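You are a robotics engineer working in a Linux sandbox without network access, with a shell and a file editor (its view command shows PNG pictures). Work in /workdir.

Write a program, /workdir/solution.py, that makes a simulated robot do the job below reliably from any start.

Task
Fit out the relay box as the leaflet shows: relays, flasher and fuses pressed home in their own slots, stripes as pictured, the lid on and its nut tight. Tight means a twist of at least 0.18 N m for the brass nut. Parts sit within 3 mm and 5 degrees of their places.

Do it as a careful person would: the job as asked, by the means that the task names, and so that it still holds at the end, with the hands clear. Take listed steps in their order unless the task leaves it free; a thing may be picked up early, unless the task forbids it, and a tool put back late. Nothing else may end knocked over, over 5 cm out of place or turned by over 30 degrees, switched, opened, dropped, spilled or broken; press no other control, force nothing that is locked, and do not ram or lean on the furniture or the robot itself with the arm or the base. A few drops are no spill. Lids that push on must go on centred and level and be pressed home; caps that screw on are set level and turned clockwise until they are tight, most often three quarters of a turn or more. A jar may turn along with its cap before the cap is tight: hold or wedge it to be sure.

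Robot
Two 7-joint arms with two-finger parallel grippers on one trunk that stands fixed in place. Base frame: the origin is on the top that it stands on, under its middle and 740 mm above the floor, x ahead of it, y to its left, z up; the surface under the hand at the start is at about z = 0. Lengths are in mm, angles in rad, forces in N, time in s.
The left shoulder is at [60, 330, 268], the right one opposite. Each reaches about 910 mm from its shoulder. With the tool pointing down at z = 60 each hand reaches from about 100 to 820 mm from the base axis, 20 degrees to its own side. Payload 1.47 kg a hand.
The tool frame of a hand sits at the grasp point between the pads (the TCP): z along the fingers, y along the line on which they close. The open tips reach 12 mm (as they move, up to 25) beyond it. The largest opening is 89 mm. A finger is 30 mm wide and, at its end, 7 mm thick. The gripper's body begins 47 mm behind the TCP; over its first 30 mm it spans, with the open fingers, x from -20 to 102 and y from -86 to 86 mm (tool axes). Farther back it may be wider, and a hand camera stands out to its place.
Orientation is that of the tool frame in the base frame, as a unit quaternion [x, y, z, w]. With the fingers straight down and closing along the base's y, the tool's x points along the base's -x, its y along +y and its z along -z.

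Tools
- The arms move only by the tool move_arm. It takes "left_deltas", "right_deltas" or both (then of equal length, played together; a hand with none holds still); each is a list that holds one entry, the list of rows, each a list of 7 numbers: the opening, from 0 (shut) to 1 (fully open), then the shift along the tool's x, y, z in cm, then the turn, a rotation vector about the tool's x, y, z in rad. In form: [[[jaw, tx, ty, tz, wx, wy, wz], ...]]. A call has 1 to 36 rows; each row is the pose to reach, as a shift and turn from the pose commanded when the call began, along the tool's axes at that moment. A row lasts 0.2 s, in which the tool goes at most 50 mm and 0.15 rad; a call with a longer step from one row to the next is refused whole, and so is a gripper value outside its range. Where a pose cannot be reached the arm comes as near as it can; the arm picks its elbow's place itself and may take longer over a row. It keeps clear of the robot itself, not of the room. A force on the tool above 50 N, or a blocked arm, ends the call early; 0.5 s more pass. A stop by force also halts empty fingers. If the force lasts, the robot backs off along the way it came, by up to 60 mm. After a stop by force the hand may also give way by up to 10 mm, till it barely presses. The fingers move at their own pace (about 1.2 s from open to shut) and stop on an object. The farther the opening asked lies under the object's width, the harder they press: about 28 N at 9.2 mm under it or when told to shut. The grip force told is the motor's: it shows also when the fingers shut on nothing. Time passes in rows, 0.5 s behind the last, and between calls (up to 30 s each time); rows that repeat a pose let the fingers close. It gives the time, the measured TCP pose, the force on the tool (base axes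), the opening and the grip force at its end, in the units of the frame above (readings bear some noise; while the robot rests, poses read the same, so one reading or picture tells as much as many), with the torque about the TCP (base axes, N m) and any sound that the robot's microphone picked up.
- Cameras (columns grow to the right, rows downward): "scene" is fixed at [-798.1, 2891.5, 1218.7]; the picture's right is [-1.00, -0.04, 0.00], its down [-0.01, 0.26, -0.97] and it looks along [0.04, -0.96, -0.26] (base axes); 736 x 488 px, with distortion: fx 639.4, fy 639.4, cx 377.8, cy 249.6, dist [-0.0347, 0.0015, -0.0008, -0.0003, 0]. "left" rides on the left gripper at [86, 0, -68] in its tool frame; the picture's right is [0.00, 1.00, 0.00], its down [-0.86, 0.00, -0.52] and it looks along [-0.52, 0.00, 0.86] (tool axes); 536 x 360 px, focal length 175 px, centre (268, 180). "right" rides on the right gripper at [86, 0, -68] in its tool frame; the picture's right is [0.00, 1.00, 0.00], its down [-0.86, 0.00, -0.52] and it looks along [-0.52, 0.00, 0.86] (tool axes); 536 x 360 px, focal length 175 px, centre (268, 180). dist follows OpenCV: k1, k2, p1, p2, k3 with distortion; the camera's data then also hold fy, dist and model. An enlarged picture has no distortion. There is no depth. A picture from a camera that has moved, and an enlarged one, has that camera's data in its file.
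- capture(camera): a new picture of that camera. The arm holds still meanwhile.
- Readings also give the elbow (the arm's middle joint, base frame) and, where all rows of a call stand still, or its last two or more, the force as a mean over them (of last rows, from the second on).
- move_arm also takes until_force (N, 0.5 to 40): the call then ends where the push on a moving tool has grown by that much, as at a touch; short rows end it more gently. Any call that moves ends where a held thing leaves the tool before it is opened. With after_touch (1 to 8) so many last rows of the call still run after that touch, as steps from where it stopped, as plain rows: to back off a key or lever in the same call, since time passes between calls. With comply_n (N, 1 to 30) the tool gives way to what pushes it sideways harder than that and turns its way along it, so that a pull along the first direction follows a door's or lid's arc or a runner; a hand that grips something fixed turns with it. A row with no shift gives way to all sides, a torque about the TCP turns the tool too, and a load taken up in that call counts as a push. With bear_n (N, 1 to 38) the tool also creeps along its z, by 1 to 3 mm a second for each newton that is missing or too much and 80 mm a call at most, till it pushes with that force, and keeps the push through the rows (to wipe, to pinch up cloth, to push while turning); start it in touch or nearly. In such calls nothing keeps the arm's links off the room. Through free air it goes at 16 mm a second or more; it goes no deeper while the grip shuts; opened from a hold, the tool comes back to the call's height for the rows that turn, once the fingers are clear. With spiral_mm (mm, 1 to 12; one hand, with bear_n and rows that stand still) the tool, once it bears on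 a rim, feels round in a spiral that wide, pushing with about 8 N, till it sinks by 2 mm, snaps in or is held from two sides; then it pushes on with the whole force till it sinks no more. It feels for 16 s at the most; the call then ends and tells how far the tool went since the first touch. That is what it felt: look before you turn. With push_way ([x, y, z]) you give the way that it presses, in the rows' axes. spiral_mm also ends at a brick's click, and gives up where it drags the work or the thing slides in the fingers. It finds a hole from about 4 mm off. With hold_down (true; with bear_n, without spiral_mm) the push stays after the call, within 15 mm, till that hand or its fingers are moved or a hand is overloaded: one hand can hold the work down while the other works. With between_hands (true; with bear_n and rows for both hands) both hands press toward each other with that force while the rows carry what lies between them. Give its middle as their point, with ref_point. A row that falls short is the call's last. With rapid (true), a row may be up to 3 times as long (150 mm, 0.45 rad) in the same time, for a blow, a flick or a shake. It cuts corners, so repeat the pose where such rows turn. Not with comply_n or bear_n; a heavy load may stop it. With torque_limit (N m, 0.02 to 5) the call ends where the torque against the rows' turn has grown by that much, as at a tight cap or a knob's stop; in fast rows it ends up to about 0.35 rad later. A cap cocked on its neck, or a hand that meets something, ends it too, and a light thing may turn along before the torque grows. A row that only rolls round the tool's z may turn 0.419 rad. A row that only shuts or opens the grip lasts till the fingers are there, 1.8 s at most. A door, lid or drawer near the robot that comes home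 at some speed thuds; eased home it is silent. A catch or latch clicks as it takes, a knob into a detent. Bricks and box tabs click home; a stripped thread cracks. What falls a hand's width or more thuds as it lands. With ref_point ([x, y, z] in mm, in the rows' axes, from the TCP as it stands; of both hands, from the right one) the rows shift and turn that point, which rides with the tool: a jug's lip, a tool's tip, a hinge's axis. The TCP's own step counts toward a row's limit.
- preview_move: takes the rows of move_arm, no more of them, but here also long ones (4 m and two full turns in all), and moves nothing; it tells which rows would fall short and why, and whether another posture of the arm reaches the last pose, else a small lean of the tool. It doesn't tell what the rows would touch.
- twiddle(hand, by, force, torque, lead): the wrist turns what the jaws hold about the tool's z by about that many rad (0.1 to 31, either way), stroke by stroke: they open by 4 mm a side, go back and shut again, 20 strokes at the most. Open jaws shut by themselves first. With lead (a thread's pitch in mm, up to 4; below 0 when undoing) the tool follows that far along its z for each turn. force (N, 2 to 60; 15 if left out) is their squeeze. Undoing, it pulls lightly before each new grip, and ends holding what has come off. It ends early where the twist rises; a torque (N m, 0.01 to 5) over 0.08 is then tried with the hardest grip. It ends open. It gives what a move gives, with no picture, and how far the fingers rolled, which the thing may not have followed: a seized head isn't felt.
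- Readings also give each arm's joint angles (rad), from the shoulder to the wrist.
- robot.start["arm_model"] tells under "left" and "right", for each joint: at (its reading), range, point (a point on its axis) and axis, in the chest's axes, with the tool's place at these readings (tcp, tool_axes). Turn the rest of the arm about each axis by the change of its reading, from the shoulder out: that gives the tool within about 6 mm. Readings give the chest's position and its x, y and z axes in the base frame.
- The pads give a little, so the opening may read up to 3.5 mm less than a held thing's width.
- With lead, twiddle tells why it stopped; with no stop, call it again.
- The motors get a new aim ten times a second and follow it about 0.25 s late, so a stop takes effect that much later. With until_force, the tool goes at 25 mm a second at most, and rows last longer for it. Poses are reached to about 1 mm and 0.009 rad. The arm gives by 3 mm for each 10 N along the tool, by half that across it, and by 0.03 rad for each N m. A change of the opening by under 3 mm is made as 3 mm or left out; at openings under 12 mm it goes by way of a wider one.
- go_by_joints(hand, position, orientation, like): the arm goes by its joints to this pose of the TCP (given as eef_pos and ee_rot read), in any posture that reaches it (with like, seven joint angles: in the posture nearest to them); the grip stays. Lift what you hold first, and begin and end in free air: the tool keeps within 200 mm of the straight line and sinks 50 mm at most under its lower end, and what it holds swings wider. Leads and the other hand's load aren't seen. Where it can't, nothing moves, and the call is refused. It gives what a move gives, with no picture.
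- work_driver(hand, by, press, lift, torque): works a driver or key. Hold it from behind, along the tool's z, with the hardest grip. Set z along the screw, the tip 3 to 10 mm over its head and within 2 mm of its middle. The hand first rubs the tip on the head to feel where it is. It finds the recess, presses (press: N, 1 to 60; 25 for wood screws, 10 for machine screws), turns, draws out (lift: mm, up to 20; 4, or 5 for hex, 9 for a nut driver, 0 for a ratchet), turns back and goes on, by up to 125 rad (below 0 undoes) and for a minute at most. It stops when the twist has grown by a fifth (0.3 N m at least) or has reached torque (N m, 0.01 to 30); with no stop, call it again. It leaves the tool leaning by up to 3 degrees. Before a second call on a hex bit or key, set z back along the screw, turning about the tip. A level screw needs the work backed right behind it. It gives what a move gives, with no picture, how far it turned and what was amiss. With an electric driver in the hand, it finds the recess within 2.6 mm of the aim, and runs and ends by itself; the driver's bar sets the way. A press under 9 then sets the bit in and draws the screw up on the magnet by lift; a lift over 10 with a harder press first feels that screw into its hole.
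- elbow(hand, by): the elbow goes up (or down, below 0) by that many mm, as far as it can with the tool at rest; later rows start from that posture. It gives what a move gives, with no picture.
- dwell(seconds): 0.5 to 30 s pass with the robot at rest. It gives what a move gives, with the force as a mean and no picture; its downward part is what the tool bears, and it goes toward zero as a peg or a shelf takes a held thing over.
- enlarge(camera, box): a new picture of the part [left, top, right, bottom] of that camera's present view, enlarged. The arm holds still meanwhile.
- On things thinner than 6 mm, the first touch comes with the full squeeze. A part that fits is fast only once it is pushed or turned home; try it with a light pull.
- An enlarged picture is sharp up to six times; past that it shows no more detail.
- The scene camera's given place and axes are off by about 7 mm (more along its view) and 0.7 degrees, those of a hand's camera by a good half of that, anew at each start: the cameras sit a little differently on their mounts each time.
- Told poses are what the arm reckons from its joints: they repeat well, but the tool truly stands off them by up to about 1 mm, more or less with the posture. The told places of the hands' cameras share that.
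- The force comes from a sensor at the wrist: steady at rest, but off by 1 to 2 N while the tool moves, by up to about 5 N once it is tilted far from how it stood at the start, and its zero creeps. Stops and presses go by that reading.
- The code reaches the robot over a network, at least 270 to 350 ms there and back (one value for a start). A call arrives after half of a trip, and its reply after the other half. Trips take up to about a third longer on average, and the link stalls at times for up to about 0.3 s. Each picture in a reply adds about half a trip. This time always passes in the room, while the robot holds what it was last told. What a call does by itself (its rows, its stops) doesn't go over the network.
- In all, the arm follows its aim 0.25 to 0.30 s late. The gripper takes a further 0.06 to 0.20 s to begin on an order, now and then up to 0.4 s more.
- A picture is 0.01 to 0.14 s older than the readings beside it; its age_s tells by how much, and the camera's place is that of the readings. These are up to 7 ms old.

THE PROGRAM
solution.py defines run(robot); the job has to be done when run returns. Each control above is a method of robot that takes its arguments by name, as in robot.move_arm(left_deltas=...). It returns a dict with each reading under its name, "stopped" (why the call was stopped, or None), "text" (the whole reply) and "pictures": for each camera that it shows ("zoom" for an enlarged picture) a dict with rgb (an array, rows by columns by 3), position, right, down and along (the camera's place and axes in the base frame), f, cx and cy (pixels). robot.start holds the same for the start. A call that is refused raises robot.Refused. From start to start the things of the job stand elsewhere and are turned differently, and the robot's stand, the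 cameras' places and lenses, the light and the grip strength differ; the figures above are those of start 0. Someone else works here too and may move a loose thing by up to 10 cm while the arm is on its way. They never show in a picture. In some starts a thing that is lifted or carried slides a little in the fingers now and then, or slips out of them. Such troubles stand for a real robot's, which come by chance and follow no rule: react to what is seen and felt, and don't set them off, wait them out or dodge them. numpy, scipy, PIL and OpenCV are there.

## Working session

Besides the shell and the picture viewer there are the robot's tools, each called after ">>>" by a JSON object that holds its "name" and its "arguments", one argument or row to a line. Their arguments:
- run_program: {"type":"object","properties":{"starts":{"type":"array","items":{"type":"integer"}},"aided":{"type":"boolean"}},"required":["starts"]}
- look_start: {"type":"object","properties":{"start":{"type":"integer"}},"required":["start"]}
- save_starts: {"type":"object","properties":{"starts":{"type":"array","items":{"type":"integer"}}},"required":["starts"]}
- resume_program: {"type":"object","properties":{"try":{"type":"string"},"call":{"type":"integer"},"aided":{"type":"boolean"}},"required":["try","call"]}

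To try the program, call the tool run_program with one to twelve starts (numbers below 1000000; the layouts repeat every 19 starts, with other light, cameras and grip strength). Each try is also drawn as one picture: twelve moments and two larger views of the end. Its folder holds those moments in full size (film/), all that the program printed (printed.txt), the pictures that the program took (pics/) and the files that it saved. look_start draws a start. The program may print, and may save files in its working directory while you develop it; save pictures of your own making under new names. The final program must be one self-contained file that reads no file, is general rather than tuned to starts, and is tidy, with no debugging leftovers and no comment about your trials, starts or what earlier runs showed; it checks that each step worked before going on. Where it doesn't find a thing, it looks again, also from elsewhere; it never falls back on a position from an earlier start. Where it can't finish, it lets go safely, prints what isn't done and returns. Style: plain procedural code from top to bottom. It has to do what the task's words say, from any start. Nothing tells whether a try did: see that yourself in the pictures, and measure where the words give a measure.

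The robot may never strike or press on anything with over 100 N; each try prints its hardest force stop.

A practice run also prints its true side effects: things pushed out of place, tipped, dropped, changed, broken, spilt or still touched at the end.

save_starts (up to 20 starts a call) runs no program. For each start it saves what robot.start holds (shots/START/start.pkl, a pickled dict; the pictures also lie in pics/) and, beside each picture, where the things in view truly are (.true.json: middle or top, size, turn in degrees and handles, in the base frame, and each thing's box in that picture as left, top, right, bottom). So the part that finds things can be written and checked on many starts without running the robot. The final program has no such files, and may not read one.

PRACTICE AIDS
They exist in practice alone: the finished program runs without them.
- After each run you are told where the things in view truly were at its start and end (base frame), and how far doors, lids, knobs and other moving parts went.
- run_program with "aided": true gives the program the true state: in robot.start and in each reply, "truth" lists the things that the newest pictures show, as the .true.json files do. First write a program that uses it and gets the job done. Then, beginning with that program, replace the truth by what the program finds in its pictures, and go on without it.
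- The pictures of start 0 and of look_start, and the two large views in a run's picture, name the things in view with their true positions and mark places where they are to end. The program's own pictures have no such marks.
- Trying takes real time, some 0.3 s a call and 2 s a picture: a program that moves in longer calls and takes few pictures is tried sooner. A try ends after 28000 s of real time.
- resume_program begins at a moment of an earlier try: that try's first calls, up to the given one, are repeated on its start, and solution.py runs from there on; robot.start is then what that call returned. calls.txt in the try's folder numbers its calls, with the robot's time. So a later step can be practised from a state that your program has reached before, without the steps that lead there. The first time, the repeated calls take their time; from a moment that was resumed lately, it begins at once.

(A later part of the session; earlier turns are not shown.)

```bash
cd /workdir && md5sum solution.py dev/final_v1.py; python3 -c "print([s%19 for s in (72,1018,20313,314159,500001,777777)])"
```

```text
e7f18b41d6c2ee84e88c9b80557521fe  solution.py
e7f18b41d6c2ee84e88c9b80557521fe  dev/final_v1.py
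[15, 11, 2, 13, 16, 12]
```

>>> {"name": "run_program", "arguments": {
  "starts": [72,1018,20313,314159,500001,777777]
}}

```text
start 72: the program ran to its end; ended at 1704 s after 906 calls; force stops 0; side effects: none; picture: runs/036_start72/film.png
truly, at the start (base frame, mm): clear lid middle [393.0, -252.0, 43.0], turned 96.0 degrees; blade fuse middle [313.0, 239.0, 17.0], turned 45.0 degrees; blade fuse middle [320.0, 335.0, 17.0], turned -52.0 degrees; blade fuse middle [282.0, 289.0, 17.0], turned 146.0 degrees; blade fuse middle [458.0, 341.0, 11.0], turned 0.0 degrees; blade fuse middle [406.0, 314.0, 17.0], turned 156.0 degrees; blade fuse middle [274.0, 372.0, 17.0], turned 85.0 degrees; lamp relay middle [362.0, 325.0, 38.0], turned -90.0 degrees; lamp relay middle [362.0, 157.0, 38.0], turned 0.0 degrees; horn relay middle [362.0, 269.0, 38.0], turned -180.0 degrees; flasher can middle [362.0, 213.0, 41.0], turned -90.0 degrees; brass nut middle [231.0, -36.0, 20.0], turned -172.0 degrees; relay box middle [347.0, 0.0, 69.0], turned -90.0 degrees; wiring leaflet middle [584.0, -56.0, 133.0], turned -91.0 degrees; ignition coil box middle [302.0, 475.0, 28.0], turned -84.0 degrees; wiring board middle [312.0, 0.0, 15.0], turned -90.0 degrees
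truly, at the end (base frame, mm): clear lid middle [349.0, 1.0, 80.0], turned 90.0 degrees; blade fuse middle [326.0, 73.0, 63.0], turned 90.0 degrees; blade fuse middle [326.0, 44.0, 63.0], turned 90.0 degrees; blade fuse middle [326.0, -43.0, 63.0], turned 90.0 degrees; blade fuse middle [326.0, -14.0, 63.0], turned -90.0 degrees; blade fuse middle [326.0, 15.0, 63.0], turned 90.0 degrees; blade fuse middle [326.0, -72.0, 63.0], turned 90.0 degrees; lamp relay middle [377.0, 69.0, 66.0], turned -91.0 degrees; lamp relay middle [377.0, 23.0, 66.0], turned -90.0 degrees; horn relay middle [377.0, -23.0, 66.0], turned -90.0 degrees; flasher can middle [377.0, -69.0, 69.0], turned -90.0 degrees; brass nut middle [348.0, 0.0, 119.0], turned -172.0 degrees; red tape gun middle [315.0, -475.0, 29.0], turned 0.0 degrees; ignition coil box middle [302.0, 475.0, 28.0], turned -84.0 degrees; brake cylinder middle [202.0, 470.0, 23.0], turned -102.0 degrees
The relay box is fitted out.

start 1018: the program ran to its end; ended at 1623 s after 852 calls; force stops 0; side effects: none; picture: runs/036_start1018/film.png
truly, at the start (base frame, mm): clear lid middle [307.0, -295.0, 43.0], turned -86.0 degrees; blade fuse middle [384.0, 200.0, 17.0], turned 22.0 degrees; blade fuse middle [374.0, 316.0, 17.0], turned 111.0 degrees; blade fuse middle [190.0, -93.0, 17.0], turned -6.0 degrees; blade fuse middle [258.0, 210.0, 17.0], turned -24.0 degrees; blade fuse middle [312.0, 316.0, 17.0], turned 91.0 degrees; blade fuse middle [199.0, 324.0, 17.0], turned 80.0 degrees; lamp relay middle [312.0, 275.0, 38.0], turned -90.0 degrees; lamp relay middle [312.0, 107.0, 38.0], turned 0.0 degrees; horn relay middle [312.0, 219.0, 38.0], turned -180.0 degrees; flasher can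 middle [312.0, 163.0, 41.0], turned -90.0 degrees; brass nut middle [129.0, -28.0, 20.0], turned 171.0 degrees; wiring leaflet middle [524.0, -16.0, 133.0], turned -89.0 degrees; relay box middle [297.0, -50.0, 69.0], turned -90.0 degrees; wiring board middle [262.0, -50.0, 15.0], turned -90.0 degrees; ignition coil box middle [252.0, 425.0, 28.0], turned -84.0 degrees
truly, at the end (base frame, mm): clear lid middle [299.0, -50.0, 80.0], turned -90.0 degrees; blade fuse middle [276.0, 22.0, 63.0], turned 90.0 degrees; blade fuse middle [276.0, -7.0, 63.0], turned 90.0 degrees; blade fuse middle [276.0, -36.0, 63.0], turned -90.0 degrees; blade fuse middle [276.0, -65.0, 63.0], turned -90.0 degrees; blade fuse middle [276.0, -94.0, 63.0], turned -90.0 degrees; blade fuse middle [276.0, -123.0, 63.0], turned 90.0 degrees; lamp relay middle [327.0, 19.0, 66.0], turned -90.0 degrees; lamp relay middle [327.0, -27.0, 66.0], turned -90.0 degrees; horn relay middle [327.0, -73.0, 66.0], turned -90.0 degrees; flasher can middle [327.0, -119.0, 69.0], turned -90.0 degrees; brass nut middle [298.0, -50.0, 118.0], turned -180.0 degrees; red tape gun middle [265.0, -525.0, 29.0], turned 0.0 degrees; ignition coil box middle [252.0, 425.0, 28.0], turned -84.0 degrees; brake cylinder middle [152.0, 420.0, 23.0], turned -102.0 degrees
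The relay box is fitted out.

start 20313: the program ran to its end; ended at 1449 s after 792 calls; force stops 0; side effects: none; picture: runs/036_start20313/film.png
truly, at the start (base frame, mm): clear lid middle [265.0, -237.0, 43.0], turned 161.0 degrees; blade fuse middle [420.0, 309.0, 17.0], turned -56.0 degrees; blade fuse middle [237.0, 380.0, 35.0], turned -90.0 degrees; blade fuse middle [310.0, 373.0, 17.0], turned -63.0 degrees; blade fuse middle [400.0, 416.0, 17.0], turned 96.0 degrees; blade fuse middle [414.0, 351.0, 17.0], turned -34.0 degrees; blade fuse middle [313.0, 274.0, 17.0], turned 135.0 degrees; lamp relay middle [362.0, 375.0, 38.0], turned -90.0 degrees; lamp relay middle [362.0, 207.0, 38.0], turned 0.0 degrees; horn relay middle [362.0, 319.0, 38.0], turned -180.0 degrees; flasher can middle [362.0, 263.0, 41.0], turned -90.0 degrees; brass nut middle [187.0, -18.0, 20.0], turned -120.0 degrees; ignition coil box middle [302.0, 525.0, 28.0], turned -84.0 degrees; brake cylinder middle [202.0, 520.0, 23.0], turned -102.0 degrees; relay box middle [347.0, 50.0, 69.0], turned -90.0 degrees; wiring board middle [312.0, 50.0, 15.0], turned -90.0 degrees
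truly, at the end (base frame, mm): clear lid middle [348.0, 51.0, 80.0], turned -90.0 degrees; blade fuse middle [326.0, 123.0, 63.0], turned 90.0 degrees; blade fuse middle [326.0, 94.0, 63.0], turned -90.0 degrees; blade fuse middle [326.0, 65.0, 63.0], turned 90.0 degrees; blade fuse middle [326.0, 36.0, 63.0], turned 90.0 degrees; blade fuse middle [326.0, 7.0, 63.0], turned 90.0 degrees; blade fuse middle [326.0, -22.0, 63.0], turned 90.0 degrees; lamp relay middle [377.0, 119.0, 66.0], turned -90.0 degrees; lamp relay middle [377.0, 73.0, 66.0], turned -90.0 degrees; horn relay middle [377.0, 27.0, 66.0], turned -90.0 degrees; flasher can middle [377.0, -19.0, 69.0], turned -90.0 degrees; brass nut middle [348.0, 50.0, 118.0], turned -145.0 degrees; ignition coil box middle [302.0, 525.0, 28.0], turned -84.0 degrees; red tape gun middle [315.0, -425.0, 29.0], turned 0.0 degrees; brake cylinder middle [202.0, 520.0, 23.0], turned -102.0 degrees
While fitting the yellow fuse, the yellow fuse is not where it was.
The relay box is fitted out.

start 314159: the program ran to its end; ended at 1643 s after 872 calls; force stops 0; side effects: none; picture: runs/036_start314159/film.png
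truly, at the start (base frame, mm): clear lid middle [361.0, -322.0, 43.0], turned -82.0 degrees; blade fuse middle [433.0, 261.0, 17.0], turned -41.0 degrees; blade fuse middle [432.0, 305.0, 17.0], turned 59.0 degrees; blade fuse middle [249.0, -54.0, 17.0], turned -170.0 degrees; blade fuse middle [267.0, 324.0, 15.0], turned 90.0 degrees; blade fuse middle [285.0, 215.0, 17.0], turned -104.0 degrees; blade fuse middle [315.0, 311.0, 17.0], turned 58.0 degrees; lamp relay middle [362.0, 275.0, 38.0], turned -90.0 degrees; lamp relay middle [362.0, 107.0, 38.0], turned 0.0 degrees; horn relay middle [362.0, 219.0, 38.0], turned -180.0 degrees; flasher can middle [362.0, 163.0, 41.0], turned -90.0 degrees; brass nut middle [215.0, -98.0, 20.0], turned 95.0 degrees; relay box middle [347.0, -50.0, 69.0], turned -90.0 degrees; wiring leaflet middle [573.0, -67.0, 133.0], turned -89.0 degrees; wiring board middle [312.0, -50.0, 15.0], turned -90.0 degrees; ignition coil box middle [302.0, 425.0, 28.0], turned -84.0 degrees
truly, at the end (base frame, mm): clear lid middle [349.0, -49.0, 80.0], turned -90.0 degrees; blade fuse middle [326.0, 23.0, 63.0], turned 90.0 degrees; blade fuse middle [326.0, -6.0, 63.0], turned 90.0 degrees; blade fuse middle [326.0, -93.0, 63.0], turned 90.0 degrees; blade fuse middle [326.0, -64.0, 63.0], turned -90.0 degrees; blade fuse middle [326.0, -35.0, 63.0], turned 90.0 degrees; blade fuse middle [326.0, -122.0, 63.0], turned 90.0 degrees; lamp relay middle [377.0, 19.0, 66.0], turned -90.0 degrees; lamp relay middle [377.0, -27.0, 66.0], turned -91.0 degrees; horn relay middle [377.0, -73.0, 66.0], turned -90.0 degrees; flasher can middle [377.0, -119.0, 69.0], turned -90.0 degrees; brass nut middle [348.0, -50.0, 118.0], turned 53.0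 degrees; red tape gun middle [315.0, -525.0, 29.0], turned 0.0 degrees; ignition coil box middle [302.0, 425.0, 28.0], turned -84.0 degrees; brake cylinder middle [202.0, 420.0, 23.0], turned -102.0 degrees
While fitting the blue fuse, the fingers missed the blue fuse.
The relay box is fitted out.

start 500001: the program ran to its end; ended at 1739 s after 899 calls; force stops 0; side effects: none; picture: runs/036_start500001/film.png
truly, at the start (base frame, mm): clear lid middle [249.0, -324.0, 43.0], turned 178.0 degrees; blade fuse middle [282.0, 264.0, 17.0], turned -146.0 degrees; blade fuse middle [237.0, 280.0, 35.0], turned -90.0 degrees; blade fuse middle [426.0, 245.0, 17.0], turned -88.0 degrees; blade fuse middle [313.0, 316.0, 17.0], turned 81.0 degrees; blade fuse middle [419.0, 329.0, 13.0], turned 90.0 degrees; blade fuse middle [442.0, 177.0, 17.0], turned 1.0 degrees; lamp relay middle [362.0, 275.0, 38.0], turned -90.0 degrees; lamp relay middle [362.0, 107.0, 38.0], turned 0.0 degrees; horn relay middle [362.0, 219.0, 38.0], turned -180.0 degrees; flasher can middle [362.0, 163.0, 41.0], turned -90.0 degrees; brass nut middle [226.0, -2.0, 20.0], turned 115.0 degrees; relay box middle [347.0, -50.0, 69.0], turned -90.0 degrees; ignition coil box middle [302.0, 425.0, 28.0], turned -84.0 degrees; wiring leaflet middle [581.0, -42.0, 133.0], turned -90.0 degrees; wiring board middle [312.0, -50.0, 15.0], turned -90.0 degrees
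truly, at the end (base frame, mm): clear lid middle [349.0, -49.0, 80.0], turned -90.0 degrees; blade fuse middle [326.0, 22.0, 63.0], turned 90.0 degrees; blade fuse middle [326.0, -7.0, 63.0], turned -90.0 degrees; blade fuse middle [326.0, -94.0, 63.0], turned 90.0 degrees; blade fuse middle [326.0, -65.0, 63.0], turned -90.0 degrees; blade fuse middle [326.0, -36.0, 63.0], turned 90.0 degrees; blade fuse middle [326.0, -123.0, 63.0], turned 90.0 degrees; lamp relay middle [377.0, 19.0, 66.0], turned -90.0 degrees; lamp relay middle [377.0, -27.0, 66.0], turned -90.0 degrees; horn relay middle [377.0, -73.0, 66.0], turned -90.0 degrees; flasher can middle [377.0, -119.0, 69.0], turned -90.0 degrees; brass nut middle [348.0, -50.0, 119.0], turned 111.0 degrees; red tape gun middle [315.0, -525.0, 29.0], turned 0.0 degrees; ignition coil box middle [302.0, 425.0, 28.0], turned -84.0 degrees; brake cylinder middle [202.0, 420.0, 23.0], turned -102.0 degrees
The relay box is fitted out.

start 777777: the program ran to its end; ended at 1693 s after 880 calls; force stops 0; side effects: none; picture: runs/036_start777777/film.png
truly, at the start (base frame, mm): clear lid middle [298.0, -309.0, 43.0], turned -176.0 degrees; blade fuse middle [463.0, 254.0, 10.0], turned -11.0 degrees; blade fuse middle [302.0, 233.0, 17.0], turned 37.0 degrees; blade fuse middle [298.0, 347.0, 17.0], turned -90.0 degrees; blade fuse middle [428.0, 313.0, 17.0], turned -97.0 degrees; blade fuse middle [287.0, 309.0, 17.0], turned -103.0 degrees; blade fuse middle [246.0, 37.0, 17.0], turned -109.0 degrees; lamp relay middle [362.0, 325.0, 38.0], turned -90.0 degrees; lamp relay middle [362.0, 157.0, 38.0], turned 0.0 degrees; horn relay middle [362.0, 269.0, 38.0], turned -180.0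 degrees; flasher can middle [362.0, 213.0, 41.0], turned -90.0 degrees; brass nut middle [158.0, -147.0, 8.0], turned -90.0 degrees; wiring leaflet middle [581.0, -31.0, 133.0], turned -90.0 degrees; relay box middle [347.0, 0.0, 69.0], turned -90.0 degrees; wiring board middle [312.0, 0.0, 15.0], turned -90.0 degrees; ignition coil box middle [302.0, 475.0, 28.0], turned -84.0 degrees
truly, at the end (base frame, mm): clear lid middle [349.0, 1.0, 80.0], turned -90.0 degrees; blade fuse middle [326.0, 72.0, 63.0], turned -90.0 degrees; blade fuse middle [326.0, 43.0, 63.0], turned -90.0 degrees; blade fuse middle [326.0, -44.0, 63.0], turned -90.0 degrees; blade fuse middle [326.0, -15.0, 63.0], turned 90.0 degrees; blade fuse middle [326.0, 14.0, 63.0], turned 90.0 degrees; blade fuse middle [326.0, -73.0, 63.0], turned 90.0 degrees; lamp relay middle [377.0, 69.0, 66.0], turned -91.0 degrees; lamp relay middle [377.0, 23.0, 66.0], turned -90.0 degrees; horn relay middle [377.0, -23.0, 66.0], turned -90.0 degrees; flasher can middle [377.0, -69.0, 69.0], turned -90.0 degrees; brass nut middle [348.0, 0.0, 118.0], turned -109.0 degrees; red tape gun middle [315.0, -475.0, 29.0], turned 0.0 degrees; ignition coil box middle [302.0, 475.0, 28.0], turned -84.0 degrees; brake cylinder middle [202.0, 470.0, 23.0], turned -102.0 degrees
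The relay box is fitted out.
```

```bash
cd /workdir; md5sum solution.py runs/03[56]_*/solution.py | awk '{print $1}' | sort | uniq -c; for r in runs/03[56]_*; do echo "$r: $(tr '\n' ' ' < $r/printed.txt)"; done
```

```text
     13 e7f18b41d6c2ee84e88c9b80557521fe
runs/035_start64: While fitting the blue fuse, the blue fuse is not where it was. The relay box is fitted out. 
runs/035_start65: The relay box is fitted out. 
runs/035_start66: While fitting the orange fuse, the fingers missed the orange fuse. The relay box is fitted out. 
runs/035_start67: The relay box is fitted out. 
runs/035_start69: The relay box is fitted out. 
runs/035_start71: While fitting the green fuse, the green fuse is not where it was. The relay box is fitted out. 
runs/036_start1018: The relay box is fitted out. 
runs/036_start20313: While fitting the yellow fuse, the yellow fuse is not where it was. The relay box is fitted out. 
runs/036_start314159: While fitting the blue fuse, the fingers missed the blue fuse. The relay box is fitted out. 
runs/036_start500001: The relay box is fitted out. 
runs/036_start72: The relay box is fitted out. 
runs/036_start777777: The relay box is fitted out. 
```

View /workdir/runs/036_start314159/film.png

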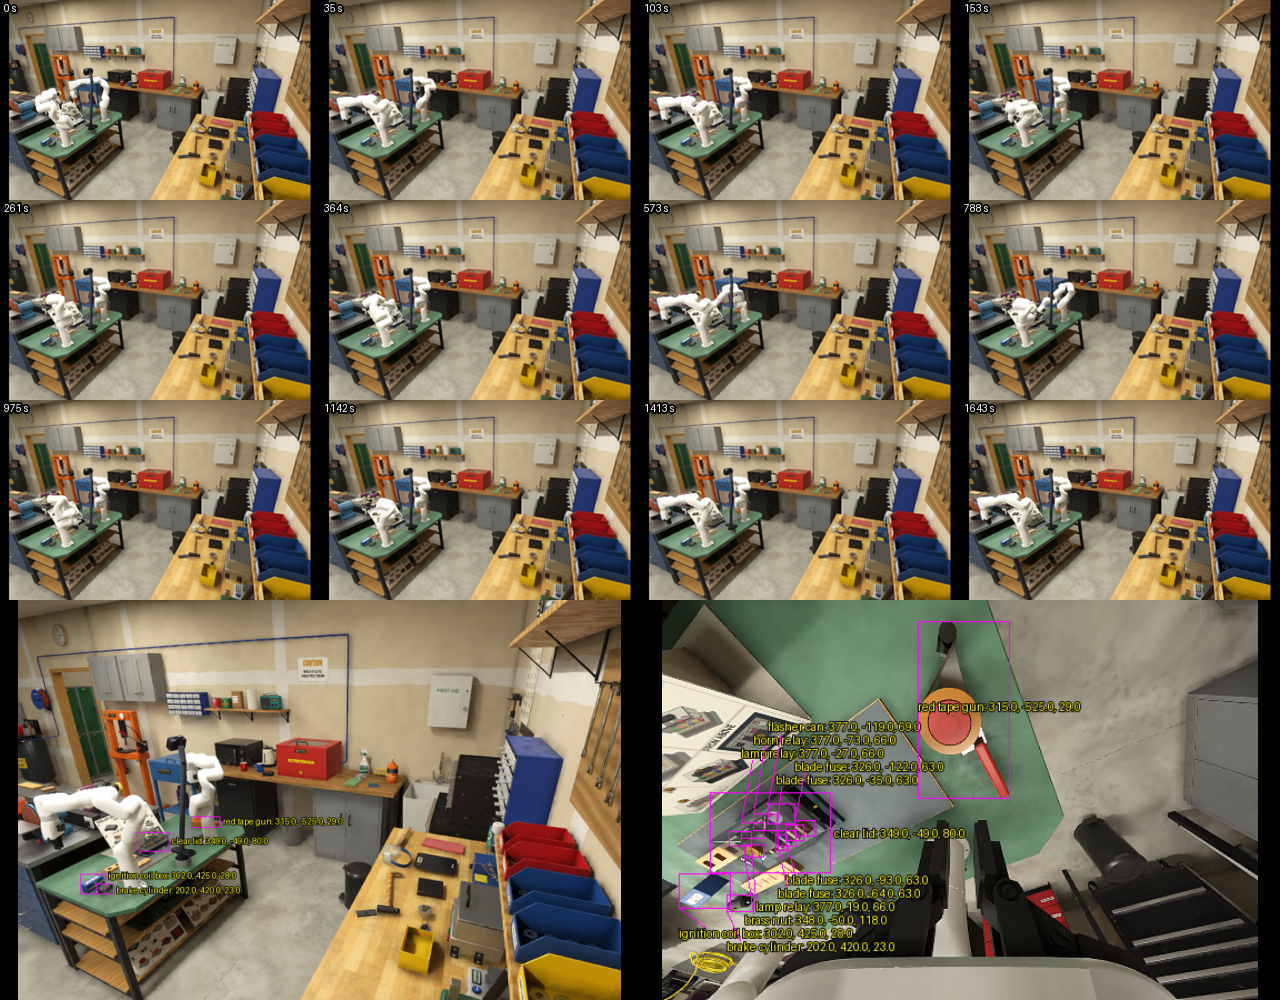

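```bash
cd /workdir && md5sum solution.py dev/final_v1.py && python3 -m py_compile solution.py && echo compiled && wc -l solution.py && grep -nE "open\(|pickle|truth|imwrite|np\.load|np\.save" solution.py | head; ls runs | tail -14
```

```text
e7f18b41d6c2ee84e88c9b80557521fe  solution.py
e7f18b41d6c2ee84e88c9b80557521fe  dev/final_v1.py
compiled
1931 solution.py
034_start62
034_start63
035_start64
035_start65
035_start66
035_start67
035_start69
035_start71
036_start1018
036_start20313
036_start314159
036_start500001
036_start72
036_start777777
```

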